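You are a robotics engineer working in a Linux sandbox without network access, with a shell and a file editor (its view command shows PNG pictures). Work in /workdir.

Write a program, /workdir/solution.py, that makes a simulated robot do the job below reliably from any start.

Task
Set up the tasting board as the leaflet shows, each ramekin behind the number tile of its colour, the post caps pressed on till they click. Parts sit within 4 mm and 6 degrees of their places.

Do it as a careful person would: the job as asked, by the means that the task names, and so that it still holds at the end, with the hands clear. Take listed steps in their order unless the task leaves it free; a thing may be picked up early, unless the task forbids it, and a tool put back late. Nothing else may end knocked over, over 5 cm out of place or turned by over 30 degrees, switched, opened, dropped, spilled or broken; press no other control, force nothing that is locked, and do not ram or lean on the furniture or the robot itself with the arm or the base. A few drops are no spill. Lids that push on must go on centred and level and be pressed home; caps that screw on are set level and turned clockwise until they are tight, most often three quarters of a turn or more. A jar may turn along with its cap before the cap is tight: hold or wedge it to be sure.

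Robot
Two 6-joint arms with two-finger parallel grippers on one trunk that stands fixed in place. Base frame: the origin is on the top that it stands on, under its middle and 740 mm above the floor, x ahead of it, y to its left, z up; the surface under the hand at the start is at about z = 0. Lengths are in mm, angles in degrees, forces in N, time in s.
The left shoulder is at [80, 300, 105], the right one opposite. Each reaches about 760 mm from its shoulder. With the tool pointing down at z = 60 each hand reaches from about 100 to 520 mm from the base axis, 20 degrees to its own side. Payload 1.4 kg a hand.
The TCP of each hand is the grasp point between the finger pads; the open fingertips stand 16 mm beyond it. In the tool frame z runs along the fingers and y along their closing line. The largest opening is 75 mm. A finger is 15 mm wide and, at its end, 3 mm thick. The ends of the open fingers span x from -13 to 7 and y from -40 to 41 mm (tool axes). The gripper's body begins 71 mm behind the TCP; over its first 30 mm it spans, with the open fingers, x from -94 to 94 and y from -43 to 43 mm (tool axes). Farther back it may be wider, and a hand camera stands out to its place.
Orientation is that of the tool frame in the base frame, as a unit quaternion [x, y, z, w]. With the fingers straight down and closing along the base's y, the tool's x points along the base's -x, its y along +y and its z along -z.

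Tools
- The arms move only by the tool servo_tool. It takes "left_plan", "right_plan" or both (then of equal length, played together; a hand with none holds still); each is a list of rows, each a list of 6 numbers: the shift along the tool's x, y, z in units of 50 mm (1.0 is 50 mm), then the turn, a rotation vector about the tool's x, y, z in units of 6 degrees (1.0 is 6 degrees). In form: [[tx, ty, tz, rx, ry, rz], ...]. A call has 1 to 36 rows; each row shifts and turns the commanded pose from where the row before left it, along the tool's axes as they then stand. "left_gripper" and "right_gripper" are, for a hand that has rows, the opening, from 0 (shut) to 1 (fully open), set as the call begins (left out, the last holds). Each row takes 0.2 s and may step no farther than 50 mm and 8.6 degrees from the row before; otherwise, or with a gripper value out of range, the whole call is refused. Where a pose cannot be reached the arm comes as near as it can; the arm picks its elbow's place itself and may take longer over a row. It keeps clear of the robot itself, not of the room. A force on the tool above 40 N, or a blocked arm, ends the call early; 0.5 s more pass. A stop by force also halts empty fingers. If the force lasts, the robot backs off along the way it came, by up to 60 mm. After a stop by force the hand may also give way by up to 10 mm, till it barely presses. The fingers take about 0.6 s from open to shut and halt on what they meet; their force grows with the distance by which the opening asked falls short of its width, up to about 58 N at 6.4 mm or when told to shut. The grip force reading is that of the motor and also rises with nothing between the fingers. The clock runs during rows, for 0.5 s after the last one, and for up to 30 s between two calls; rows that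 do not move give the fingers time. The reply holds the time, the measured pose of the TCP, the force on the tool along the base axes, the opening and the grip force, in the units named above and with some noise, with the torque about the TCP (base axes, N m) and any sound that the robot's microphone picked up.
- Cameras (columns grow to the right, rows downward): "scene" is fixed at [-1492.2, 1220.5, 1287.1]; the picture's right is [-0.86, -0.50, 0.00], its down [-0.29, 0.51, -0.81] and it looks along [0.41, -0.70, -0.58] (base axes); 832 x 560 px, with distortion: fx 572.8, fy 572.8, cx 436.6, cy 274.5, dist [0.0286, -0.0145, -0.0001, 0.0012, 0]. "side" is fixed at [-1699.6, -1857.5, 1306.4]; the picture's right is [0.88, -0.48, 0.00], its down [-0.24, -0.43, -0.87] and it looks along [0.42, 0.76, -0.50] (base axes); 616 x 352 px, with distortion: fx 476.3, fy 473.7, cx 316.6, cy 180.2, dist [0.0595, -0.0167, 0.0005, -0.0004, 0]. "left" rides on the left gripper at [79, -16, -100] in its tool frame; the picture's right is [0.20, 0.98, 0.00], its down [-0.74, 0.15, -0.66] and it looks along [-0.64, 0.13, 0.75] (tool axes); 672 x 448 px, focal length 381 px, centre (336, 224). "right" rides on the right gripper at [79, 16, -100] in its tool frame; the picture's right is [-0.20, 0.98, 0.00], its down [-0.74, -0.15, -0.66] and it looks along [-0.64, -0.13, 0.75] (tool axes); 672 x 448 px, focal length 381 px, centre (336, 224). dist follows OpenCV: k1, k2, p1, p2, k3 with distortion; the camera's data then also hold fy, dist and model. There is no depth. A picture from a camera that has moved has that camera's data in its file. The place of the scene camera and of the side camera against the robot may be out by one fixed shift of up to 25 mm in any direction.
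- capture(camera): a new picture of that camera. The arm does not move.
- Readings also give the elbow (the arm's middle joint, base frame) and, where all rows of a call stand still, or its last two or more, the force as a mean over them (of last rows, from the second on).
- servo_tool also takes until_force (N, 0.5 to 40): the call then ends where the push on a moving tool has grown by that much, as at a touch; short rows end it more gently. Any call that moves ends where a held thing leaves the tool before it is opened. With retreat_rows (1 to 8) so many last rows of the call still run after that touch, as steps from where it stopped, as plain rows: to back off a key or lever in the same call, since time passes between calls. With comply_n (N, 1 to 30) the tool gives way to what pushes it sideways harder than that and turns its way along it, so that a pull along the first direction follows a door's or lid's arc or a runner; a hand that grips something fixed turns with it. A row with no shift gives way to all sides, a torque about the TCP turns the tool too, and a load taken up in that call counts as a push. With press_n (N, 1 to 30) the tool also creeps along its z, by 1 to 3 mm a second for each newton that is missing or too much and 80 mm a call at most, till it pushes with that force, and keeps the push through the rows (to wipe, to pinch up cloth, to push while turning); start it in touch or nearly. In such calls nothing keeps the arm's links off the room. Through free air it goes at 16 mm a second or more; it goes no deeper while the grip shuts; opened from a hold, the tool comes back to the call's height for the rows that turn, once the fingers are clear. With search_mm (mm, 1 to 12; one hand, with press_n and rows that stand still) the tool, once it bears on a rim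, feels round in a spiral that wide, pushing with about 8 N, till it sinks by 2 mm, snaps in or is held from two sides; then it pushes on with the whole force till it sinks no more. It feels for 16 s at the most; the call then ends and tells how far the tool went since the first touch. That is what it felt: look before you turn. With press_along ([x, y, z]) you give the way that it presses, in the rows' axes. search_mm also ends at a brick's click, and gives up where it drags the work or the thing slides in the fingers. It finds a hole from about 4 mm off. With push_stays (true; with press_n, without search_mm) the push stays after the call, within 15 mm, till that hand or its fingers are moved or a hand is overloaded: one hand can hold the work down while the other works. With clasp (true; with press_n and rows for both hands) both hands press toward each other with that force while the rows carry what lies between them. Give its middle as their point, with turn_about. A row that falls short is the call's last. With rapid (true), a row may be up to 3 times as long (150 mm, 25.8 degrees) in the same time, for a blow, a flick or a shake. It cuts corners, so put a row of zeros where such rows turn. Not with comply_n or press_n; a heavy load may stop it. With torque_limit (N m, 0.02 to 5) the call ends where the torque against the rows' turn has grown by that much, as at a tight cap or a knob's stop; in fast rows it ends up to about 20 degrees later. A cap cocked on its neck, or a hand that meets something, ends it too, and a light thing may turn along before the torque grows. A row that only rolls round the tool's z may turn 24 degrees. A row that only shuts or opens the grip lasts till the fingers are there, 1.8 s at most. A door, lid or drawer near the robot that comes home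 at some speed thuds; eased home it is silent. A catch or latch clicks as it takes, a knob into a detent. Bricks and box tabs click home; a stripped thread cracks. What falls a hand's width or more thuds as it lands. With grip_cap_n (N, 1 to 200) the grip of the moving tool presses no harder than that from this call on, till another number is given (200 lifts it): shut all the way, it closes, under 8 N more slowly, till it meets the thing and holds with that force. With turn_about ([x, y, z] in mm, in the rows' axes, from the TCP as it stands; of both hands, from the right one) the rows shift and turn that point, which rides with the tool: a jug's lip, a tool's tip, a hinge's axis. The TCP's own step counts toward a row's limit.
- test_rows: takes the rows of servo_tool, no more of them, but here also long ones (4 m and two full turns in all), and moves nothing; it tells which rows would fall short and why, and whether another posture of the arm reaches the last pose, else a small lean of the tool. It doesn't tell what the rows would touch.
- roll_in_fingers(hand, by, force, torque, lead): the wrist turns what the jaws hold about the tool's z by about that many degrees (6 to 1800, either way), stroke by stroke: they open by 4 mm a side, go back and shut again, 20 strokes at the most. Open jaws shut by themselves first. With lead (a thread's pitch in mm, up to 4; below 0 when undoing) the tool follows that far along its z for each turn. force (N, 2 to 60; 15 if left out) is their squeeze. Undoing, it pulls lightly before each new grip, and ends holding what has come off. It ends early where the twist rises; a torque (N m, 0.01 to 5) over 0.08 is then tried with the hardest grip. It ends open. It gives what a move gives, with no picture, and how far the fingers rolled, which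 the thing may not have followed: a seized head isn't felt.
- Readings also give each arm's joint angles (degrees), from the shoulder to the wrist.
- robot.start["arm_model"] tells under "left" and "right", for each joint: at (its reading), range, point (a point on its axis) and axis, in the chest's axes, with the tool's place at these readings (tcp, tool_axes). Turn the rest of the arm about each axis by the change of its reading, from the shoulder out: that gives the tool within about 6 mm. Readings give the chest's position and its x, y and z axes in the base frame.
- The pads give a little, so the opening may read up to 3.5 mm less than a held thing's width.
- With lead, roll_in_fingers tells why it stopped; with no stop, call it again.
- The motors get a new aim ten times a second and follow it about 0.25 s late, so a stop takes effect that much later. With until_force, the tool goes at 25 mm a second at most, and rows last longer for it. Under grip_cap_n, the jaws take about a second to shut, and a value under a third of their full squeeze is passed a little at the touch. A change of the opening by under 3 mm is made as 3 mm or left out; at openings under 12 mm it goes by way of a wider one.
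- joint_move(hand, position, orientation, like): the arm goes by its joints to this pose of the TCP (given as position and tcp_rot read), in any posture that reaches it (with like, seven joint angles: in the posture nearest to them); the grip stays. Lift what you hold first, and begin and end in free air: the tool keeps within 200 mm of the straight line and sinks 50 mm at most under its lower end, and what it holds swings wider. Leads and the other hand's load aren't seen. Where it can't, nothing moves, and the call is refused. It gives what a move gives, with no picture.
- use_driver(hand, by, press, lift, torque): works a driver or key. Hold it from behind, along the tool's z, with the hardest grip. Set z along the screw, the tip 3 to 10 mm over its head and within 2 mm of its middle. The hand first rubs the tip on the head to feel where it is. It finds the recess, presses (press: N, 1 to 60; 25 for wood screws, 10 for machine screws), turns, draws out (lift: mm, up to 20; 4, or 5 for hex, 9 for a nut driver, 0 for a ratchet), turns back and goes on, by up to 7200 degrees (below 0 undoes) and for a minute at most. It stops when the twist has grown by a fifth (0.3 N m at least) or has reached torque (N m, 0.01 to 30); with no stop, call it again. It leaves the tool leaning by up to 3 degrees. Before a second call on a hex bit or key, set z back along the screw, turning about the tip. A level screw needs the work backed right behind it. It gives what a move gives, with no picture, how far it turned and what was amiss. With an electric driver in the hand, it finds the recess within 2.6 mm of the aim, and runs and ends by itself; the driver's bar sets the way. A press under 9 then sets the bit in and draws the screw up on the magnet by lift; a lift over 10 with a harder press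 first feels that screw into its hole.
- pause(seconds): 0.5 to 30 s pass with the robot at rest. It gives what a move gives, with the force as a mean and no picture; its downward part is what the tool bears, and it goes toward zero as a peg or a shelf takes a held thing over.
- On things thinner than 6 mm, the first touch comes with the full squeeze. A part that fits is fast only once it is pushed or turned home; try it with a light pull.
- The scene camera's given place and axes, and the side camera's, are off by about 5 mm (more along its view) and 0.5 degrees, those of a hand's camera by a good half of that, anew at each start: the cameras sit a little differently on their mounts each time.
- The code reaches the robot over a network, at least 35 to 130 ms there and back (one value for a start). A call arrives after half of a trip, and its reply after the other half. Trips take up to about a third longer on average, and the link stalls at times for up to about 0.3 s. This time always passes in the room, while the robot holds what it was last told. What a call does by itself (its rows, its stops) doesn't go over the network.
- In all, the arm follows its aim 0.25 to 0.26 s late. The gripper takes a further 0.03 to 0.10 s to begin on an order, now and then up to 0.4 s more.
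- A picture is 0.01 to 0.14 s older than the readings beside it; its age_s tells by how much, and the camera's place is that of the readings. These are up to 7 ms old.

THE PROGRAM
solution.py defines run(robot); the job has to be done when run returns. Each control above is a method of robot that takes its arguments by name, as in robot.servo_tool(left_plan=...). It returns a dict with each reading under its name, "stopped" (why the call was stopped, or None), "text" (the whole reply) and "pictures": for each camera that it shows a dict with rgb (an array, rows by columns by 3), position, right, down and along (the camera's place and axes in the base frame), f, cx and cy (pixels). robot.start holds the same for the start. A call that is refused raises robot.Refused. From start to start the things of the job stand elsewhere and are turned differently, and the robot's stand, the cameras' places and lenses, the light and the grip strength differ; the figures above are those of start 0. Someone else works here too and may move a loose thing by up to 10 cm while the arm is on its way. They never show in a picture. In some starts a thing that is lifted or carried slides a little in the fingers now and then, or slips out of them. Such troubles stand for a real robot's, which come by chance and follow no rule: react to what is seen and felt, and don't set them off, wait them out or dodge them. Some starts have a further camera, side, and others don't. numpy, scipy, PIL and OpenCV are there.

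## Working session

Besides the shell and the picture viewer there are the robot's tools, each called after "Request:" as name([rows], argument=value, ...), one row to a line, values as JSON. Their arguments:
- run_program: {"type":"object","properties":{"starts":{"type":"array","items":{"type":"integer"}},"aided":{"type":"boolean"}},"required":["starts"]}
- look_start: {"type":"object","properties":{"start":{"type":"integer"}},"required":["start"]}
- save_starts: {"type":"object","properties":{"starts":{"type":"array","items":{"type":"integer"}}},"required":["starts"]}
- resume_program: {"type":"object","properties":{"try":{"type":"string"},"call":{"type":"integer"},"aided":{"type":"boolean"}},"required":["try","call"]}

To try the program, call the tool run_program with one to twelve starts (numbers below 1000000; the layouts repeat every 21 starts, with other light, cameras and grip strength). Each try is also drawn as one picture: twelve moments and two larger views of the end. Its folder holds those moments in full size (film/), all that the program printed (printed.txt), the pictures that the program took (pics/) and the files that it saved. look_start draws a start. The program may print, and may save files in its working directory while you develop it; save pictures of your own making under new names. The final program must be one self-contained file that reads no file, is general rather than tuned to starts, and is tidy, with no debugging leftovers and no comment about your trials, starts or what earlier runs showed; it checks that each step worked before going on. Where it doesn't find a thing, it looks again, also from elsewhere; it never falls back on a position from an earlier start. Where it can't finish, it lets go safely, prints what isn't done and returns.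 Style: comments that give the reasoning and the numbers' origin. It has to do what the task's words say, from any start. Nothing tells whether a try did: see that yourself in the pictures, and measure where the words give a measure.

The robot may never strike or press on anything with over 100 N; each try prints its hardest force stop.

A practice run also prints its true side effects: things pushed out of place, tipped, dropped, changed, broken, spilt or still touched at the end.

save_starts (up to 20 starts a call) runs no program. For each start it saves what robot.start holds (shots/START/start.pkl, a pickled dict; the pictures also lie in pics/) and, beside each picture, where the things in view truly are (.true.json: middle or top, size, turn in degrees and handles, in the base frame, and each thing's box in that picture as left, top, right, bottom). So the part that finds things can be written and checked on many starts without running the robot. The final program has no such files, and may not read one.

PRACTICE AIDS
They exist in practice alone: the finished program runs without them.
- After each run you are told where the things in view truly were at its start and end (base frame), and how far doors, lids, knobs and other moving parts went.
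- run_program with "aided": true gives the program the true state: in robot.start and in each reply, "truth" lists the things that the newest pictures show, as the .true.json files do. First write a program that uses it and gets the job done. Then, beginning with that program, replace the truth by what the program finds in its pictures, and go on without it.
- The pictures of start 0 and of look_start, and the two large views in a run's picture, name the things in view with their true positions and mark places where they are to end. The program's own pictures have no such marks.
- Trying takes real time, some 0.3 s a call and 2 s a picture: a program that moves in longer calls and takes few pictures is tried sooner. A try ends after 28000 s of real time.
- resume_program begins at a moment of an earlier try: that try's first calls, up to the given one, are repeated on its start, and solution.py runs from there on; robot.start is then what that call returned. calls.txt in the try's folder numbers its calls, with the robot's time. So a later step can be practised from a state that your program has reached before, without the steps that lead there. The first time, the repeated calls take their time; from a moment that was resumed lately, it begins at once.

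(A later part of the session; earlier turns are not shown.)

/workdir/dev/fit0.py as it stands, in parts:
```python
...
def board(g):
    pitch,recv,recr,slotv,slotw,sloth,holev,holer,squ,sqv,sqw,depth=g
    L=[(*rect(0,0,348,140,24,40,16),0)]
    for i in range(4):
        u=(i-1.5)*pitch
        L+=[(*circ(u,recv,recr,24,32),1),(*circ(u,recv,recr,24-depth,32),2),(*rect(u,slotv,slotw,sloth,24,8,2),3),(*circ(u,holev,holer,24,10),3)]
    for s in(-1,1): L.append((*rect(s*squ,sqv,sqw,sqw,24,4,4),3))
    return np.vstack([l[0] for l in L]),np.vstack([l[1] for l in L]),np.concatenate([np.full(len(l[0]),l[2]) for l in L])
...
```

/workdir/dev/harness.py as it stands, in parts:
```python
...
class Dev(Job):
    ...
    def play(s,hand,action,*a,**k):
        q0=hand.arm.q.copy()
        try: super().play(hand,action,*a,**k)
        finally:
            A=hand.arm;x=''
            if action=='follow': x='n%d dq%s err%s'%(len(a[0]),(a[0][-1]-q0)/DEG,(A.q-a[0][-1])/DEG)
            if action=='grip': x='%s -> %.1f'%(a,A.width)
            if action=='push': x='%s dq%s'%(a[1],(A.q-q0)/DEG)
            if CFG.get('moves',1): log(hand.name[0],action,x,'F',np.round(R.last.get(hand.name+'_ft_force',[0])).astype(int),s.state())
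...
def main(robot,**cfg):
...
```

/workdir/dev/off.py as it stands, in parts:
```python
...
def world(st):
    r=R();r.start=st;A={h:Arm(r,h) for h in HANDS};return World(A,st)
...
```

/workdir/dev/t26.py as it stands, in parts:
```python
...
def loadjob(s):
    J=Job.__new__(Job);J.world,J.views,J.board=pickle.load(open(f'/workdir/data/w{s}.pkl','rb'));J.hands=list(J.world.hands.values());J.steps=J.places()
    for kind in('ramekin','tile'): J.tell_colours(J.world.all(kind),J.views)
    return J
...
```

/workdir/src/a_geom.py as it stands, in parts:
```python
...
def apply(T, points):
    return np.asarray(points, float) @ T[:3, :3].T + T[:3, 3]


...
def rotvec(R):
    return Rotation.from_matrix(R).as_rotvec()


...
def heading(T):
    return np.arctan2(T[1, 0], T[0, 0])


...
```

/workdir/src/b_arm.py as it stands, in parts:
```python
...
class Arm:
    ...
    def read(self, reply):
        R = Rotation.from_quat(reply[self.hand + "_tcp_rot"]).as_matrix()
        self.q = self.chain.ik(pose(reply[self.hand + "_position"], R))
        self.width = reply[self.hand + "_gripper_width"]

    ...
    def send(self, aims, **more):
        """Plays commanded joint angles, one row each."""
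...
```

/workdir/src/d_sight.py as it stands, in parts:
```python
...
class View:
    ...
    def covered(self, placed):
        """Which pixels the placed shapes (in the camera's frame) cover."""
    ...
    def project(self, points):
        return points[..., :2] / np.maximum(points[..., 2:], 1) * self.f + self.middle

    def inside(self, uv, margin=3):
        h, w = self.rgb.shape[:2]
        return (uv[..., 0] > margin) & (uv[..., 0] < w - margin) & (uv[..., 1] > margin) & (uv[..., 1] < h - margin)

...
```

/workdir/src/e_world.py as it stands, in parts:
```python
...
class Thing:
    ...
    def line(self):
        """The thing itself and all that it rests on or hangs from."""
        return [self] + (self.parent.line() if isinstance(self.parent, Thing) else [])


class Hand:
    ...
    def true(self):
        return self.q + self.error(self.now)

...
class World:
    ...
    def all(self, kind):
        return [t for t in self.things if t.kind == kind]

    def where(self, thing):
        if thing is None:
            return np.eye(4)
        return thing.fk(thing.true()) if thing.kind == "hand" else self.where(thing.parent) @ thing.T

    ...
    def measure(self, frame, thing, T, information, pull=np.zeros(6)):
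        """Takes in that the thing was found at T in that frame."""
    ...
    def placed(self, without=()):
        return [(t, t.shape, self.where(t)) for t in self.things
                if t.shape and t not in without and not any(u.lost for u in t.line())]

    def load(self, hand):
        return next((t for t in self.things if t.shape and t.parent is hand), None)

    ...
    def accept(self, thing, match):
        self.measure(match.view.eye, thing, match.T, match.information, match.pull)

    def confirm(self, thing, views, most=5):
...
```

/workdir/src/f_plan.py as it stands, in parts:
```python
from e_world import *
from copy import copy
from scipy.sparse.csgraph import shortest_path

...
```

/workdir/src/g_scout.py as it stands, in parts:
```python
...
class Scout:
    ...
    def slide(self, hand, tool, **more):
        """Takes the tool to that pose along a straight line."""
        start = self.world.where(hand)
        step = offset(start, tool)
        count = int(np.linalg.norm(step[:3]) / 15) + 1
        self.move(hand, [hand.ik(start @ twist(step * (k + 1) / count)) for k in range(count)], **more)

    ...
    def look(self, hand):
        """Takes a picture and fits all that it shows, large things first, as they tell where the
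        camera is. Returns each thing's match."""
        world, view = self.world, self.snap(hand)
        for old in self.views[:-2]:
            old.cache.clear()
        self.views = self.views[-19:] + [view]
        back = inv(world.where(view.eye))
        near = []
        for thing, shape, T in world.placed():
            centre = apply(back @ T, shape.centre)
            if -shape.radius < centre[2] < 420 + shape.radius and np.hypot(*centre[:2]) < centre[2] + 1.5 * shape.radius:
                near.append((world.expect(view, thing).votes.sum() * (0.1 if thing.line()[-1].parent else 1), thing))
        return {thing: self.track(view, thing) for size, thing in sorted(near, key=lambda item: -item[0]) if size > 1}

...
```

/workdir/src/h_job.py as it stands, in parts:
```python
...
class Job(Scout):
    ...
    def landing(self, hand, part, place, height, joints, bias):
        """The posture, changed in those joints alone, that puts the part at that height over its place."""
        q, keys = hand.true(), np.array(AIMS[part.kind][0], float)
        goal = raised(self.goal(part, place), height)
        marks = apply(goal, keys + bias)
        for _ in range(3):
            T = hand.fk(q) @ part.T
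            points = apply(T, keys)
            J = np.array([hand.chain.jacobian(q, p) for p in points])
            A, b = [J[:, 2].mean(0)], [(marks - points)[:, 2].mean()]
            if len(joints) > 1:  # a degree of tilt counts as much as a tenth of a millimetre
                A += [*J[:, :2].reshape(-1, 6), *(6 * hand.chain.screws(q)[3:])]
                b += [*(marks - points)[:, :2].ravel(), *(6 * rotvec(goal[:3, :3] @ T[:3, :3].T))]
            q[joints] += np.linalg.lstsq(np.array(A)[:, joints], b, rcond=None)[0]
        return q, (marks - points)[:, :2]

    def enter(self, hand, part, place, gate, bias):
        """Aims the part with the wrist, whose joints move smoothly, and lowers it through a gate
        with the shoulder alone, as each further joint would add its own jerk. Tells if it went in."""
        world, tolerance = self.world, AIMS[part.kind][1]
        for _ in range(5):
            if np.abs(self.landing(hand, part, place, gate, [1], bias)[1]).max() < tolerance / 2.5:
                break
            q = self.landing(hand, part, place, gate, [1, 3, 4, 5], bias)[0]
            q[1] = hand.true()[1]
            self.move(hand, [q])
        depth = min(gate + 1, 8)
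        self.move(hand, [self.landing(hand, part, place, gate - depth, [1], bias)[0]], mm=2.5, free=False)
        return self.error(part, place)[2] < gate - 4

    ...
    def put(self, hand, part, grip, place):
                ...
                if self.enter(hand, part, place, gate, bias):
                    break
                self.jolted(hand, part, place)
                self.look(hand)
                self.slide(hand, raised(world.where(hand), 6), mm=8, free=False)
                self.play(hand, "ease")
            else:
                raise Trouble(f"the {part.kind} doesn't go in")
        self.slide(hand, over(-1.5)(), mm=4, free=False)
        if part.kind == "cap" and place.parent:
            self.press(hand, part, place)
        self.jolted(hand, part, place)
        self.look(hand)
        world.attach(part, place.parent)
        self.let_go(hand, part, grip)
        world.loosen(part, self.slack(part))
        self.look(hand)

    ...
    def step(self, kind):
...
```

```bash
cd /workdir; ls; ls dev data runs | head -120; python -c "
import pickle
s=pickle.load(open('shots/7/start.pkl','rb'))
for k,v in s.items():
    if k not in('pictures','arm_model','text'): print(k,v)
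print({k:v for k,v in s['pictures']['left'].items() if k!='rgb'})
"; sed -n 47,53p runs/010_start7/calls.txt | cut -c1-400
```

```text
data
dev
pics
runs
shots
solution.py
src
start0
view
data:
cal0.pkl
cal1.pkl
cal10.pkl
cal11.pkl
cal12.pkl
cal13.pkl
cal14.pkl
cal15.pkl
cal16.pkl
cal17.pkl
cal18.pkl
cal19.pkl
cal2.pkl
cal20.pkl
cal3.pkl
cal4.pkl
cal5.pkl
cal6.pkl
cal7.pkl
cal8.pkl
cal9.pkl
meas.pkl
s0
s1
s10
s11
s12
s13
s14
s15
s16
s17
s18
s19
s2
s20
s3
s4
s5
s6
s7
s8
s9
views.pkl
w0.pkl
w1.pkl
w10.pkl
w11.pkl
w12.pkl
w13.pkl
w14.pkl
w15.pkl
w16.pkl
w17.pkl
w18.pkl
w19.pkl
w2.pkl
w20.pkl
w3.pkl
w4.pkl
w5.pkl
w6.pkl
w7.pkl
w8.pkl
w9.pkl

dev:
__pycache__
cal0.pkl
crop.py
data.py
errm.py
fing.py
fit0.py
harness.py
kin.py
lib0.py
logw.py
mont.py
off.py
ov0.py
par.sh
shapefit.py
stiff.py
t1.py
t10.py
t11.py
t12.py
t13.py
t14.py
t15.py
t16.py
t17.py
t18.py
t19.py
t2.py
t20.py
t21.py
t22.py
t23.py
t24.py
t25.py
t26.py
t3.py
t4.py
t5.py
t6.py
t7.py
t8.py
t9.py
tri0.py
truth.py
v1.py

runs:
003_start0
004_start0
005_start0
006_start0
stopped None
t 0.0
left_position [398.9, 291.5, 108.0]
left_tcp_rot [-0.003, 1.0, -0.011, -0.001]
left_ft_force [0.2, 0.3, 0.3]
left_ft_torque [-0.02, 0.01, 0.0]
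left_gripper_width 75.0
left_finger_force 0.0
left_joint angles [0.7, 24.8, 0.0, 78.1, 77.1, 88.8, 1.1]
left_elbow [191.0, 297.9, 345.1]
right_position [399.6, -292.5, 122.1]
right_tcp_rot [0.002, 1.0, 0.009, -0.003]
right_ft_force [-1.2, 0.4, -0.7]
right_ft_torque [0.01, -0.04, -0.04]
right_gripper_width 75.0
right_finger_force 0.0
right_joint angles [0.7, 25.5, 0.0, 74.0, 80.9, 89.0, 0.9]
right_elbow [194.0, -298.0, 343.1]
chest position [0.0, 0.1, 105.1]
chest axes [[1.0, 0.0, 0.0], [0.0, 1.0, 0.0], [0.0, 0.0, 1.0]]
{'position': array([320.8, 277.3, 208.4]), 'right': array([-0.2102,  0.9774, -0.0206]), 'down': array([0.738 , 0.1725, 0.6524]), 'along': array([ 0.6412,  0.122 , -0.7576]), 'f': 381.0, 'cx': 336.0, 'cy': 224.0, 'age_s': 0.08}
47 111.2 s servo_tool
48 112.8 s servo_tool
49 114.5 s servo_tool
50 116.2 s servo_tool
51 117.8 s servo_tool
52 121.1 s servo_tool
53 123.5 s servo_tool
```

```bash
cd /workdir; awk '$1>=160 && $1<=213' runs/010_start7/log.txt | cut -c1-210 | grep -v "^... *take\|travel"
```

```text
160   LOOK r leaflet:93/117 post:88/110 post:72/77 spoonS:58/59 spoon:50/56 postS:30/37 board:23/26  
161   r follow n1 dq[-0.31  0.82 -0.32 -0.99 -0.37  0.24] err[ 0.08  0.24 -0.31  0.43  0.04  0.02] F [2 0 0] 
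162   r grip (0, 60) -> 19.2 F [ 0  0 -1] 
163   r follow n2 dq[ 0.01 -0.91 -4.74  5.86  0.    0.01] err[ 0.11 -0.53  0.25  0.3   0.12  0.1 ] F [ 0 -1 -4] 
164   r ease  F [ 0  0 -1] 
164 put right post grip(w20 p11) at[156.  52.  10.]
165     r follow n3 dq[19.54 -1.06  0.71  0.6   2.74 17.12] err[ 0.09  0.14 -0.27  0.69 -0.18 -0.1 ] F [0 0 0] E[-2.77 0.95 26.72 | 0.16 0.62 0.28]
166   LOOK r leaflet:64/81 board:78/78 postS:65/78 spoonS:72/72 ramekin3:55/57 spoon:33/45 spoon:32/42 post:22/26 post:111/116 E[-3.09 0.59 26.14 | 0.21 1.64 0.42] sig[0.23 0.14 0.29]
166     truth in board [155.44  47.45  79.  ] yaw 1.0 est [155.56  50.14  79.02]
167   r follow n1 dq[ 0.23 -0.94  3.07 -3.72  1.03  0.52] err[ 0.16 -0.43  0.03 -0.29  0.08 -0.21] F [ 0 -1  0] E[1.62 1.42 20.39 | 0.18 -0.69 0.35]
168   r follow n1 dq[-0.19  0.3  -0.02  0.47 -0.21  0.2 ] err[ 0.16 -0.23 -0.05  0.07  0.03  0.28] F [ 1  0 -1] E[-0.05 1.40 20.02 | 0.21 -0.27 -0.12]
169   r follow n1 dq[-0.16  0.23  0.05 -0.21  0.13 -0.3 ] err[ 0.04 -0.07 -0.1  -0.19  0.07  0.03] F [-1  0 -1] E[1.61 0.65 19.11 | 0.10 -0.39 -0.01]
170   LOOK r leaflet:62/82 board:81/81 postS:64/77 spoonS:68/71 ramekin3:53/55 spoon:43/46 spoon:29/41 post:15/16 post:114/116 E[2.19 0.21 19.71 | 0.22 -0.54 0.21] sig[0.2  0.09 0.22]
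170     truth in board [156.3   51.49  73.  ] yaw 0.0 est [155.95  53.78  72.61]
170   watch right post at[156.  52.  10.] 14
171     l follow n3 dq[-47.41  27.62   6.12 -60.37  27.73  52.61] err[-0.08 -0.16 -0.69  0.51 -0.08 -0.13] F [-2  1  0] E[2.19 0.21 19.71 | 0.22 -0.54 0.21]
172     LOOK l board:102/104 leaflet:63/87 ramekin2:48/85 post:63/75 postS:58/64 ramekin3:55/66 spoon:47/57 spoonS:46/55 spoon:45/49 tile1:45/49 spoon:35/35 tileS:29/31 post:37/50(s19) E[1.74 0.19 20.40 | 0.17 
172       truth in board [156.3   51.49  73.  ] yaw 0.0 est [155.94  53.12  73.29]
172   enter right post at[156.  52.  10.] 14
173     r follow n1 dq[-0.02 -0.13  0.12  0.07 -0.26  0.2 ] err[0.01 0.04 0.15 0.04 0.05 0.05] F [0 0 0] E[0.20 0.25 19.36 | 0.20 -0.50 -0.03]
174     r follow n1 dq[ 0.    0.    0.   -0.32  0.02 -0.01] err[ 0.02  0.1  -0.1   0.17 -0.09 -0.08] F [1 0 0] E[0.87 0.72 19.03 | 0.22 -0.52 0.10]
175     r follow n1 dq[ 0.    0.    0.   -0.06  0.24  0.07] err[-0.03 -0.04  0.05 -0.01 -0.09  0.  ] F [ 0  0 -1] E[0.99 0.36 19.10 | 0.19 -0.58 -0.01]
176     r follow n1 dq[ 0.    0.    0.   -0.04 -0.11 -0.02] err[0.   0.   0.   0.04 0.11 0.02] F [1 0 0] E[0.99 0.38 19.10 | 0.19 -0.58 -0.01]
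177     r follow n1 dq[ 0.    0.    0.   -0.04 -0.11 -0.01] err[-0.09  0.09 -0.11  0.16  0.05 -0.06] F [-1  0 -1] E[1.41 -0.03 18.92 | 0.18 -0.51 -0.01]
178     r follow n1 dq[0.   2.25 0.   0.   0.   0.  ] err[-0.06 -0.11 -0.02 -0.27 -0.01  0.02] F [-4 -1  1] E[-0.22 -1.11 6.64 | -0.55 1.29 -0.11]
178   enter -> True
179   r follow n1 dq[ 0.13 -0.88  3.23 -3.62 -0.01  0.05] err[ 0.2   0.01 -0.48  0.36 -0.02 -0.01] F [8 2 1] E[0.56 1.63 0.49 | 0.05 -0.11 0.23]
180   LOOK r leaflet:64/89 postS:62/77 spoonS:67/70 board:63/66 ramekin3:54/59 spoon:34/35 spoon:25/28 post:72/77 post:9/9! E[0.26 -0.03 0.37 | 0.19 0.42 0.13] sig[0.48 0.14 0.22]
180     truth in board [156.33  50.49  53.  ] yaw 0.0 est [156.18  52.57  53.26]
180   let_go right post grip(w20 p11)
181     r ease  F [0 2 0] E[0.26 -0.03 0.37 | 0.19 0.42 0.13]
182     r grip (35,) -> 35.1 F [ 2  2 -1] E[0.26 -0.03 0.37 | 0.19 0.42 0.13]
183     r follow n5 dq[  0.36  -2.68 -11.09  14.     0.07   0.36] err[-0.25  0.04 -0.25  0.13 -0.   -0.36] F [-1  0 -1] E[0.26 -0.03 0.37 | 0.19 0.42 0.13]
184   LOOK r leaflet:83/96 post:75/79 postS:59/74 spoonS:73/73 post:51/66(s12) spoon:43/56 spoon:42/57 board:56/56 E[0.05 -0.23 0.65 | -0.32 0.12 -0.53] sig[0.61 0.26 0.5 ]
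184     truth in board [156.3   51.49  53.  ] yaw 0.0 est [155.98  52.14  53.55]
184 ==== PLAN post t=375 real=485 wait=419 pics=49
185     r follow n5 dq[-15.7  -40.45  41.81 -25.47   1.01 -15.32] err[ 0.06 -0.09 -0.44  0.28 -0.06  0.53] F [2 0 1] 
186   LOOK r spoonS:104/110(s12) leaflet:108/121 post:84/94 post:78/89 spoon:44/73 spoon:41/53 postS:28/32 board:24/29 spoon:17/18  
187   r follow n5 dq[ -0.85   7.47  10.03 -17.53  -0.75  -1.13] err[-0.13 -0.84  0.28  0.2  -0.24 -0.03] F [-3 -1 -1] 
188   LOOK r leaflet:131/136 spoonS:114/117 post:105/124(s14) postS:77/97 post:64/90 spoon:45/69 board:32/49 spoon:29/34  
189   r follow n1 dq[ 0.09  1.47  0.38 -1.18  0.32  0.25] err[-0.02 -0.33 -0.08  0.14  0.12 -0.31] F [ 0  0 -1] 
190   r follow n1 dq[ 0.    0.32  0.09 -0.14 -0.21  0.31] err[-0.03  0.03 -0.06 -0.11 -0.12 -0.11] F [0 0 0] 
191   r grip (0, 60) -> 19.2 F [0 0 0] 
192   r follow n2 dq[-0.   -1.62 -4.99  6.88 -0.   -0.  ] err[ 0.11 -0.43  0.23  0.62 -0.03  0.03] F [ 0  0 -6] 
193   r ease  F [ 0  0 -2] 
193 put right post grip(w20 p36) at[-156.   52.   10.]
193     make_room left
194       l follow n3 dq[ 47.79 -27.98  -4.79  59.05 -27.62 -52.44] err[-0.31  0.12  0.37 -0.04  0.1   0.06] F [ 0  1 -1] E[-44.65 -426.58 22.43 | -0.29 0.53 -1.85]
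195     r follow n3 dq[ 43.69  66.52 -83.04  21.7  -27.59 -40.44] err[ 0.31  0.99  0.38 -0.25  0.21  0.51] F [ 0  1 -1] E[0.64 4.24 14.95 | 0.85 0.96 -0.08]
196   LOOK r ramekin0:46/64 cap:63/63(s17) board:61/61 leaflet:25/39 post:118/126 E[1.07 3.62 14.80 | 0.86 2.11 0.27] sig[0.13 0.34 0.2 ]
196     truth in board [-156.83   49.56   68.  ] yaw 89.0 est [-158.65   49.02   67.67]
197   r follow n1 dq[-0.73 -2.83  5.14 -4.58 -0.94  0.01] err[ 0.04  0.24 -0.17 -0.49  0.17  0.11] F [1 1 0] E[2.09 -1.89 17.43 | -0.34 -0.21 -0.12]
198   r follow n1 dq[-0.05 -0.26  0.19  0.62 -0.19 -0.1 ] err[ 0.02  0.18  0.03  0.07 -0.15 -0.03] F [3 2 0] E[-0.13 0.98 16.16 | 0.25 0.13 0.11]
199   LOOK r ramekin0:48/64 cap:62/62 board:57/59 leaflet:21/40(s12) post:116/124 E[-1.80 -0.47 16.78 | 0.16 0.28 -0.60] sig[0.12 0.34 0.18]
199     truth in board [-152.93   52.69   70.  ] yaw 89.0 est [-154.41   52.59   69.68]
199   watch right post at[-156.   52.   10.] 14
200     l follow n5 dq[-37.19 -30.62  56.31 -56.86  14.62  31.08] err[-0.41  0.16 -0.48  0.12 -0.63 -0.72] F [ 1 -2 -1] E[-1.80 -0.47 16.78 | 0.16 0.28 -0.60]
201     LOOK l board:137/176 tileS:93/98(s16) tile2:64/64 tile0:64/70 leaflet:47/58 ramekin0:38/47 tile3:55/57 tile1:38/40 ramekin1:18/35 rail:27/34 ramekin2:29/31 ramekin3:29/31 post:46/84 E[-1.74 1.16 16.59 |
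201       truth in board [-152.93   52.69   70.  ] yaw 89.0 est [-154.32   50.98   69.49]
201   enter right post at[-156.   52.   10.] 14
202     r follow n1 dq[-0.06 -0.09  0.2  -0.78 -0.23 -0.24] err[ 0.01 -0.05  0.2  -0.48 -0.07  0.24] F [-3 -3 -2] E[1.68 -0.67 17.55 | -0.25 -0.68 -0.14]
203     r follow n1 dq[ 0.    0.    0.    0.48  0.18 -0.23] err[-0.04 -0.02  0.07  0.11 -0.13 -0.31] F [-1 -1 -1] E[-0.33 -0.25 16.65 | -0.30 -0.31 0.23]
204     r follow n1 dq[ 0.    0.    0.   -0.33 -0.07  0.31] err[-0.03 -0.13  0.25 -0.13  0.08  0.16] F [0 1 0] E[-0.17 -0.20 16.82 | -0.13 -0.44 -0.18]
205     r follow n1 dq[ 0.    0.    0.   -0.08 -0.15 -0.15] err[-0.1   0.05 -0.12  0.09 -0.14  0.15] F [2 2 2] E[0.22 -0.46 17.14 | 0.01 -0.63 -0.14]
206     r follow n1 dq[ 0.    0.    0.    0.01 -0.1  -0.13] err[-0.    0.05 -0.08  0.06  0.09  0.03] F [1 1 0] E[0.36 -0.70 16.95 | -0.04 -0.62 -0.06]
207     r follow n1 dq[0.   1.11 0.   0.   0.   0.  ] err[ 0.04  0.56 -0.03 -0.14 -0.24  0.01] F [-4 -3  0] E[-0.59 1.54 1.25 | 1.19 0.48 0.06]
207   enter -> True
208   r follow n1 dq[ 0.14 -1.03  2.87 -2.86  0.73 -0.08] err[ 0.24  0.07 -0.65  0.69 -0.12 -0.09] F [12 10  2] E[1.53 2.30 0.69 | 0.10 0.02 0.38]
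209   LOOK r ramekin0:52/71 cap:64/64 board:46/56 leaflet:29/39 post:71/85 E[1.06 -0.42 0.79 | 0.02 -0.62 0.15] sig[0.18 0.67 0.24]
209     truth in board [-154.97   53.62   53.  ] yaw 90.0 est [-156.6    52.44   53.69]
209   let_go right post grip(w20 p36)
210     r ease  F [2 1 0] E[1.06 -0.42 0.79 | 0.02 -0.62 0.15]
211     r grip (35,) -> 35.1 F [ 1  0 -1] E[1.06 -0.42 0.79 | 0.02 -0.62 0.15]
212     r follow n5 dq[-1.85 -3.57 -8.79 13.38 -0.96 -1.78] err[-0.04 -0.32 -0.03 -0.45  0.04 -0.25] F [-3 -3 -2] E[1.06 -0.42 0.79 | 0.02 -0.62 0.15]
213   LOOK r post:86/87 cap:55/55 leaflet:9/30! board:21/21 E[1.16 -0.49 0.36 | -0.07 -1.02 -0.38] sig[0.28 0.79 0.4 ]
213     truth in board [-155.97   53.59   53.  ] yaw 90.0 est [-156.4    52.44   53.25]
213 ==== PLAN post t=437 real=573 wait=502 pics=56
213 END t=437 real=573 wait=502 pics=56
```

```bash
cd /workdir; python -c "
import cv2
im=cv2.imread('runs/010_start7/ov/058.jpg');print(im.shape)
cv2.imwrite('view/a.png',im)"
```

```text
(896, 1344, 3)
```

View /workdir/view/a.png

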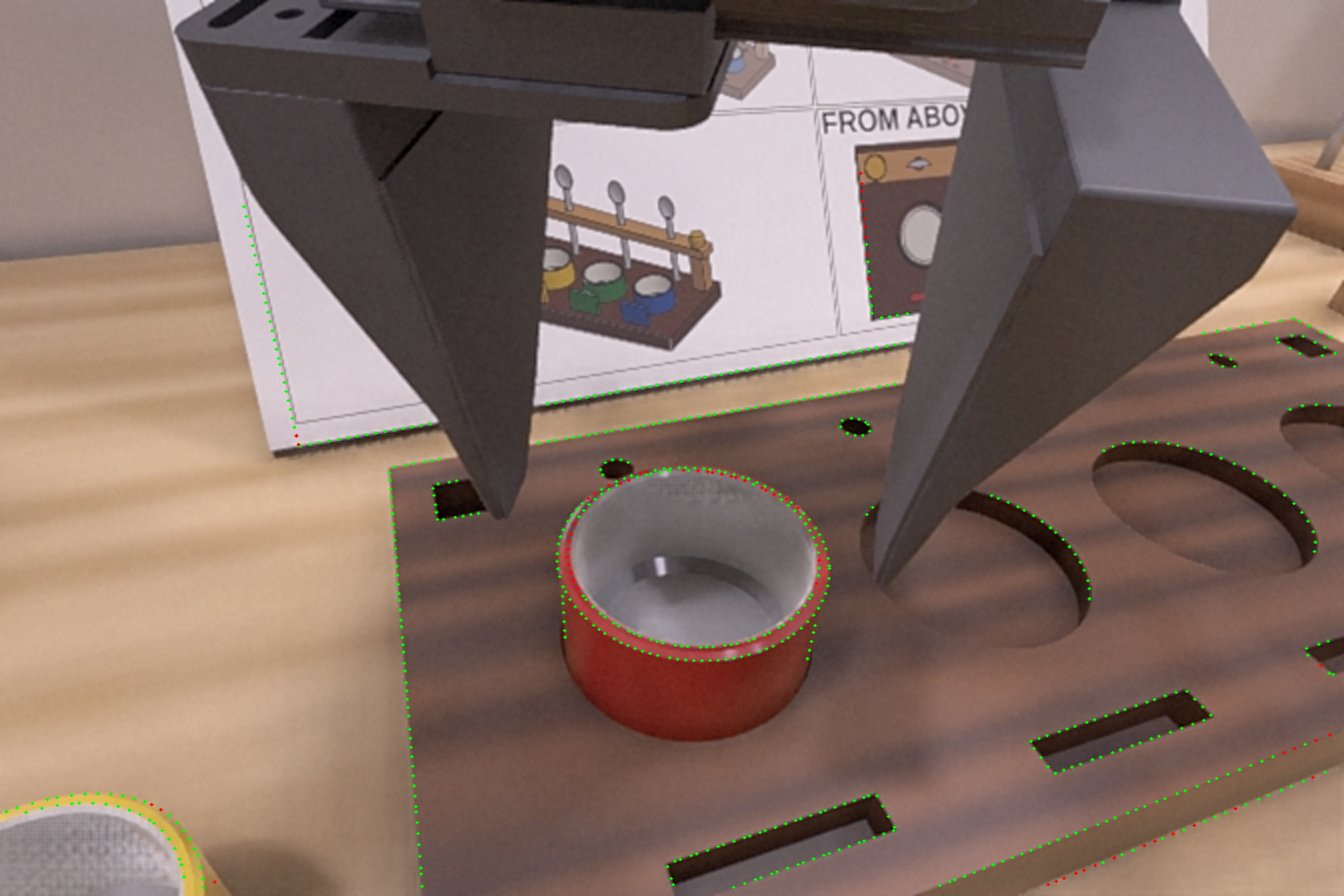

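```bash
cd /workdir; cat dev/truth.py | head -30; cat > dev/t27.py <<'E'
import sys,pickle,json,glob
sys.path[:0]=['/workdir/dev','/workdir/src']
import harness
from harness import *
for s in (0,3,7,12):
    for f in glob.glob(f'/workdir/shots/{s}/pics/*scene.true.json'):
        d=json.load(open(f)); d=d['things'] if isinstance(d,dict) else d
        print(s,[{k:t[k] for k in('name','centre','size','yaw') if k in t} for t in d if 'leaf' in t['name'] or 'board' in t['name']])
J=pickle.load(open('/workdir/runs/010_start7/ck/213.pkl','rb'))
for t in J.world.things:
    if t.kind in('leaflet','board'): print(t.kind,apply(J.world.where(t),t.shape.centre),heading(t.T)/DEG,t.T[:3,3])
E
python dev/t27.py
```

```text
import json,glob,pickle
def truth(s):
    out=[]
    for f in sorted(glob.glob(f'/workdir/shots/{s}/pics/*.true.json')):
        for t in json.load(open(f))['things']:
            if not any(o['name']==t['name'] and o['centre']==t['centre'] for o in out): out.append(t)
    return out
if __name__=='__main__':
    for s in range(21):
        st=pickle.load(open(f'/workdir/shots/{s}/start.pkl','rb'))
        print('==',s,[k for k in ('scene','side','left','right') if k in st['pictures']], st['left_position'],st['right_position'], st['pictures']['scene']['position'], st['pictures']['scene']['rgb'].shape, st['pictures']['left']['rgb'].shape, st['pictures']['left']['f'])
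        T=truth(s)
        for n in sorted(set(t['name'] for t in T)):
            L=[t for t in T if t['name']==n]
            print('  ',n,L[0]['size'],L[0]['foot_top_z'],' '.join('(%d,%d,%d|%d)'%(*t['centre'],t['yaw']) for t in L))
0 [{'name': 'tasting board', 'centre': [449.0, 32.0, 12.0], 'size': [348.0, 140.0, 24.0], 'yaw': -82.0}]
3 [{'name': 'tasting board', 'centre': [471.0, 95.0, 12.0], 'size': [348.0, 140.0, 24.0], 'yaw': -100.0}]
7 [{'name': 'tasting board', 'centre': [334.0, -21.0, 12.0], 'size': [348.0, 140.0, 24.0], 'yaw': -92.0}]
12 [{'name': 'tasting board', 'centre': [405.0, -18.0, 12.0], 'size': [348.0, 140.0, 24.0], 'yaw': -96.0}]
board [332.91 -21.61  11.72] -92.33631371480419 [332.89 -21.6   -0.28]
leaflet [528.63 -29.44 131.76] -91.23449133612195 [458.96 -28.61   0.62]
```

```bash
cd /workdir; python -c "
import cv2,numpy as np
a=[cv2.resize(cv2.imread('runs/010_start7/ov/%03d.jpg'%n),None,fx=.6,fy=.6,interpolation=cv2.INTER_AREA) for n in (188,172,84,199)]
cv2.imwrite('view/a.png',np.vstack([np.hstack(a[:2]),np.hstack(a[2:])]))"
```

```text
(no output)
```

View /workdir/view/a.png

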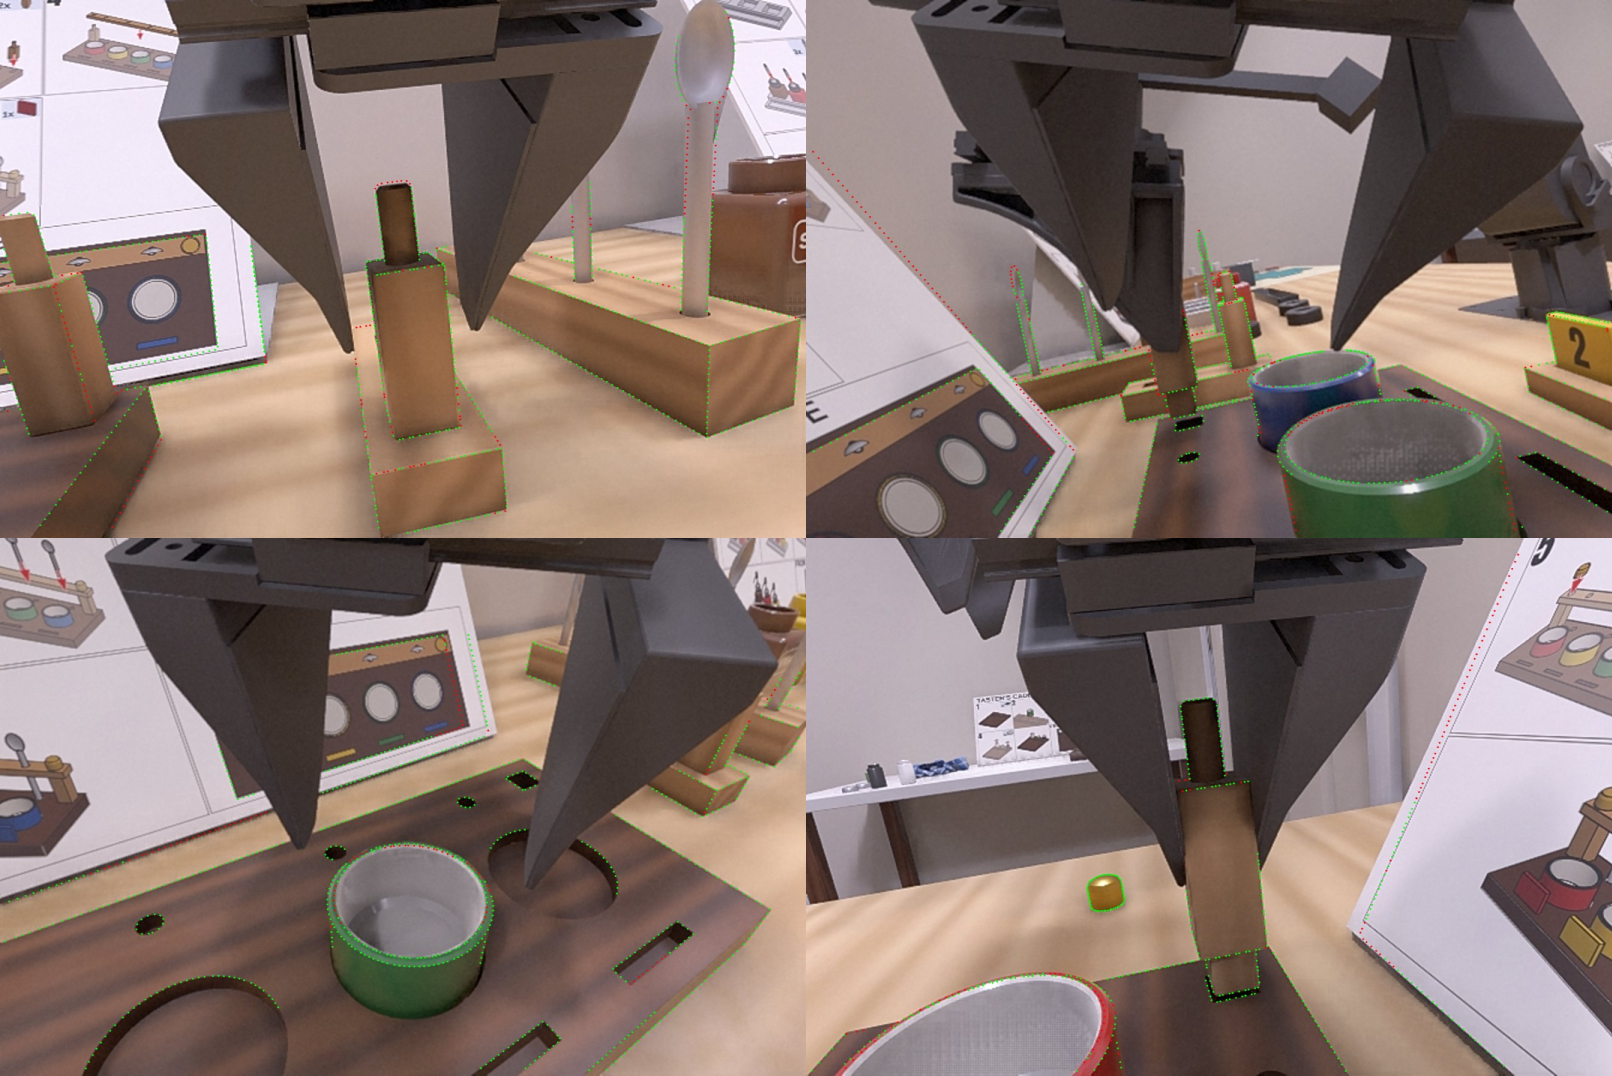

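```bash
cd /workdir; cat dev/t25.py dev/off.py | head -70; sed -n 1,14p dev/t26.py
```

```text
from off import *
from g_scout import *
from t17 import things
class Off(Scout):
    def __init__(s,n):
        s.views=[]
        for i,(W,v) in enumerate(replay(n)):
            if i<2 or i in(5,11): W.see_fingers(v)
            if i>1: s.views.append(v)
        s.world=W;s.hands=list(W.hands.values());s.msg=''
    def peer(s,*a): s.msg+=' PEER';return None
    def locate(s,t,*a):
        r=super().locate(t,*a);s.msg+=' %s%.2f'%(t.kind[:2],r[1])
        if t.lost and r[1]>.5: s.msg+='!';t.T=r[0];t.lost=False
        return r
    def tint(s,t,v):
        h=super().tint(t,v);s.msg+=' %d'%h;return h
if __name__=='__main__':
  for s in map(int,sys.argv[1:]):
    t=time.time();S=Off(s);S.take_stock(S.views[:]);W=S.world
    print(s,S.msg,'spins',[int(heading(t.T)/DEG) for t in W.all('spoon')],[t.colour for t in W.all('tile')],'%.0fs'%(time.time()-t),flush=True)
    for v in S.views: v.cache={}
    pickle.dump((W,S.views,S.board),open(f'/workdir/data/w{s}.pkl','wb'))
from shapefit import *
from e_world import *
from truth import truth
import time,pickle
from types import SimpleNamespace as R
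def world(st):
    r=R();r.start=st;A={h:Arm(r,h) for h in HANDS};return World(A,st)
def replay(s):
    """yields (world, view) while replaying a log"""
    log=load(s if isinstance(s,str) else f'/workdir/data/s{s}');st=log[0][2];W=world(st)
    for h in HANDS: yield W,W.register(View(st['pictures'][h],h))
    for n,k,r in log:
        if n=='servo_tool':
            for h,H in W.hands.items(): H.arm.read(r);H.width=H.arm.width;W.moved(H,H.arm.q)
        if n=='capture': yield W,W.register(View(r['pictures'][k['camera']],k['camera']))
def tr(s,name): return [t for t in truth(s) if t['name']==name]
from off import *
from h_job import *
def loadjob(s):
    J=Job.__new__(Job);J.world,J.views,J.board=pickle.load(open(f'/workdir/data/w{s}.pkl','rb'));J.hands=list(J.world.hands.values());J.steps=J.places()
    for kind in('ramekin','tile'): J.tell_colours(J.world.all(kind),J.views)
    return J
if __name__=='__main__':
  for s in map(int,sys.argv[1:]):
    t0=time.time();J=loadjob(s);W=J.world;out=str(s)
    for kind in J.steps:
        out+=' |'+kind[:3]
        for _ in range(10):
            try: c=J.plan(kind)
            except Trouble as e: out+=' FAIL';break
```

```bash
cd /workdir; cat > dev/t28.py <<'E'
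from t26 import *
ims=[]
for s in (0,3,7,10,13,17):
    J=loadjob(s);W=J.world;L=W.all('leaflet')[0];T=W.where(L)
    print(s,'rel',apply(inv(J.board.T),T[:3,3]).round(1),'yaw',round((heading(T)-heading(J.board.T))/DEG,1),'tilt',(rotvec((inv(J.board.T)@T)[:3,:3])/DEG).round(1))
    u,v=np.meshgrid(np.arange(-250,250,.7),np.arange(200,-20,-.7))
    P=apply(T,np.stack([u,v,0*u],-1).reshape(-1,3)@SHEET.T)
    out=np.zeros(u.shape+(3,),np.uint8);best=np.full(u.shape,1e9)
    for view in J.views:
        X=apply(inv(W.where(view.eye)),P);uv=view.project(X).astype(np.float32).reshape(*u.shape,2)
        im=cv2.remap(view.rgb,uv[...,0],uv[...,1],cv2.INTER_LINEAR)
        cov=cv2.remap(view.covered(view.hands).astype(np.uint8),uv[...,0],uv[...,1],cv2.INTER_NEAREST)
        d=np.where(view.inside(uv)&(cov==0)&(X[:,2].reshape(u.shape)>50),np.linalg.norm(X,axis=1).reshape(u.shape),1e9)
        out[d<best]=im[d<best];best=np.minimum(d,best)
    out=out[:,:,::-1].copy()
    for x in(-210,210): cv2.line(out,(int((x+250)/.7),0),(int((x+250)/.7),400),(0,0,255),1)
    cv2.line(out,(0,int(200/.7)),(800,int(200/.7)),(0,0,255),1)
    ims.append(out)
cv2.imwrite('/workdir/view/a.png',np.vstack([np.hstack(ims[i:i+2]) for i in (0,2,4)]))
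E
cd dev; OMP_NUM_THREADS=1 python t28.py
```

```text
0 rel [ 44.5 103.8  -0. ] yaw -1.2 tilt [-0.  -0.  -1.2]
3 rel [-5.  88.7  0.6] yaw -2.2 tilt [ 0.2 -0.3 -2.2]
7 rel [-1.400e+00  1.256e+02  1.000e-01] yaw 1.3 tilt [-0.  -0.2  1.3]
10 rel [-22.  104.7  -0. ] yaw 1.5 tilt [-0.   0.1  1.5]
13 rel [ 7.2 83.5 -0.1] yaw 0.5 tilt [-0.1  0.1  0.5]
17 rel [-17.5  97.8   0.2] yaw 2.6 tilt [-0.  -0.2  2.6]
```

View /workdir/view/a.png

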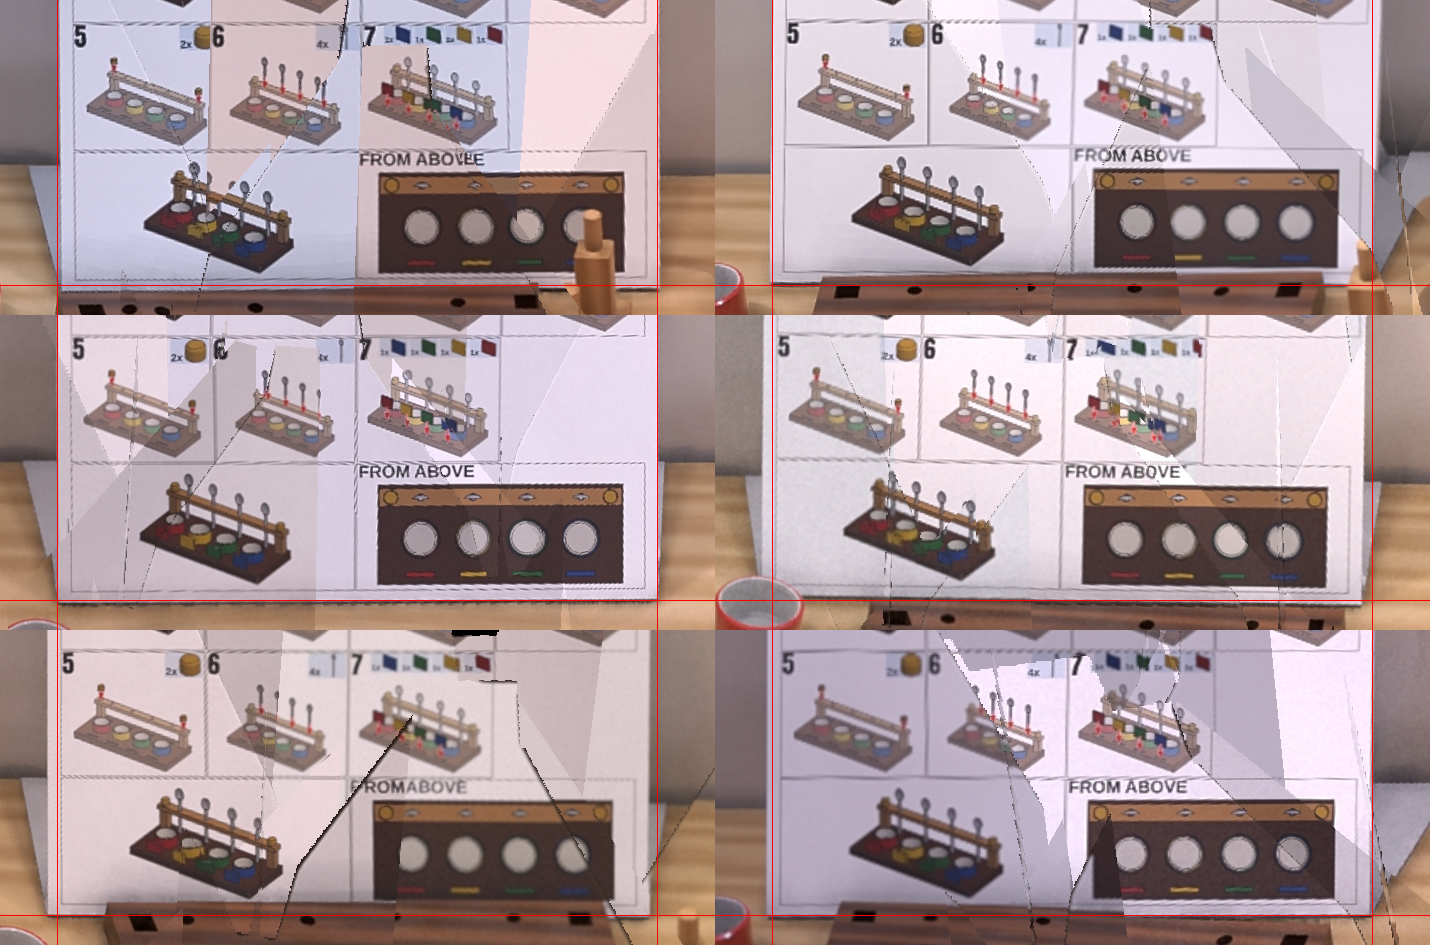

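```bash
cd /workdir; python - <<'E'
import re
def sub(f,a,b):
    s=open(f).read(); assert a in s,(f,a); open(f,'w').write(s.replace(a,b,1))
sub('src/e_world.py','''        self.measure(match.view.eye, thing, match.T, match.information, match.pull)
''','''        trust = 0.02 if thing.kind == "leaflet" else 1  # its printed lines are easily mixed up
        self.measure(match.view.eye, thing, match.T, trust * match.information, trust * match.pull)
''')
sub('src/g_scout.py','''        for thing, shape, T in world.placed():
            centre''','''        for thing, shape, T in world.placed(world.all("leaflet")):
            centre''')
sub('src/f_plan.py','from copy import copy\n','')
sub('src/h_job.py','for _ in range(5):\n            if np.abs(self.landing','for _ in range(3):\n            if np.abs(self.landing')
sub('src/h_job.py','''        self.slide(hand, over(-1.5)(), mm=4, free=False)
''','''        self.slide(hand, over(-1)(), mm=4, free=False)
        self.play(hand, "push", world.where(part)[:3, 3], 4)
''')
sub('dev/harness.py','''        q0=hand.arm.q.copy()
''','''        q0=hand.arm.q.copy();aim0=hand.arm.aim.copy();l0=hand.arm.learnt.copy();sent=[];send=hand.arm.send
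        def spy(aims,**m): sent.append(np.array(aims));return send(aims,**m)
        hand.arm.send=spy
''')
sub('dev/harness.py','''            A=hand.arm;x=''
''','''            A=hand.arm;x='';del A.send
            with open('moves.pkl','ab') as f: pickle.dump(dict(n=R.n,hand=hand.name,action=action,a=a,k=k,q0=q0,aim0=aim0,learnt=l0,sent=sent,q=A.q,stopped=A.stopped,load=getattr(s.world.load(hand),'kind',None),reply={u:v for u,v in R.last.items() if u.startswith(hand.name) or u=='t'}),f)
''')
E
cat > solution.py <<'E'
import sys; sys.path[:0]=['/workdir/dev','/workdir/src']
import harness
def script(J):
    for kind in ('rail','cap','spoon','tile'): J.step(kind)
def run(robot): harness.main(robot,script=script,resume='/workdir/runs/010_start7/ck/213.pkl')
E
```

```text
(no output)
```

Request:
resume_program(try="010_start7", call=213, aided=true)

```text
start 7: the program ran to its end; ended at 464 s after 12 calls; force stops 0; side effects: none; picture: runs/011_start7/film.png
truly, at the start (base frame, mm): tasting board middle [334.0, -21.0, 12.0], turned -92.0 degrees; tasting ramekin middle [390.0, 204.0, 17.0], turned -92.0 degrees; number tile middle [210.0, 0.0, 23.0], turned -98.0 degrees; tasting spoon middle [339.0, -400.0, 70.0], turned -86.0 degrees; tasting ramekin middle [301.0, 211.0, 17.0], turned -94.0 degrees; number tile middle [190.0, -143.0, 23.0], turned -98.0 degrees; tasting spoon middle [399.0, -395.0, 70.0], turned -86.0 degrees; tasting ramekin middle [434.0, 309.0, 17.0], turned -66.0 degrees; number tile middle [220.0, 71.0, 23.0], turned -98.0 degrees; tasting spoon middle [459.0, -391.0, 70.0], turned -86.0 degrees; tasting ramekin middle [285.0, 300.0, 17.0], turned -85.0 degrees; number tile middle [200.0, -71.0,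 23.0], turned -98.0 degrees; tasting spoon middle [519.0, -386.0, 70.0], turned -86.0 degrees; rail post middle [335.0, -293.0, 49.0], turned -96.0 degrees; rail post middle [406.0, -301.0, 49.0], turned -96.0 degrees; spoon rail middle [108.0, -41.0, 6.0], turned 95.0 degrees
truly, at the end (base frame, mm): tasting board middle [334.0, -21.0, 12.0], turned -92.0 degrees; tasting ramekin middle [332.0, 93.0, 33.0], turned -109.0 degrees; number tile middle [210.0, 0.0, 23.0], turned -98.0 degrees; tasting spoon middle [339.0, -400.0, 70.0], turned -86.0 degrees; tasting ramekin middle [330.0, 16.0, 33.0], turned -127.0 degrees; number tile middle [190.0, -143.0, 23.0], turned -98.0 degrees; tasting spoon middle [399.0, -395.0, 70.0], turned -86.0 degrees; tasting ramekin middle [327.0, -59.0, 33.0], turned -113.0 degrees; tasting spoon middle [459.0, -391.0, 70.0], turned -86.0 degrees; tasting ramekin middle [323.0, -135.0, 33.0], turned -149.0 degrees; number tile middle [200.0, -71.0, 23.0], turned -98.0 degrees; tasting spoon middle [519.0, -386.0, 70.0], turned -86.0 degrees; rail post middle [393.0, 133.0, 53.0], turned -2.0 degrees; rail post middle [380.0, -179.0, 53.0], turned -92.0 degrees; spoon rail middle [110.0, -51.0, 6.0], turned 95.0 degrees; post cap middle [183.0, 210.0, 9.0], turned -72.0 degrees
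^
  File "/workdir/dev/harness.py", line 44, in play
    try: super().play(hand,action,*a,**k)
         ~~~~~~~~~~~~^^^^^^^^^^^^^^^^^^^^
  File "/workdir/src/g_scout.py", line 31, in play
    raise Trouble(f"the {hand.name} arm stopped: {hand.arm.stopped}")
g_scout.Trouble: the left arm stopped: stopped in row 6 (left hand): the held thing left the tool; the commanded pose is now the measured one
```

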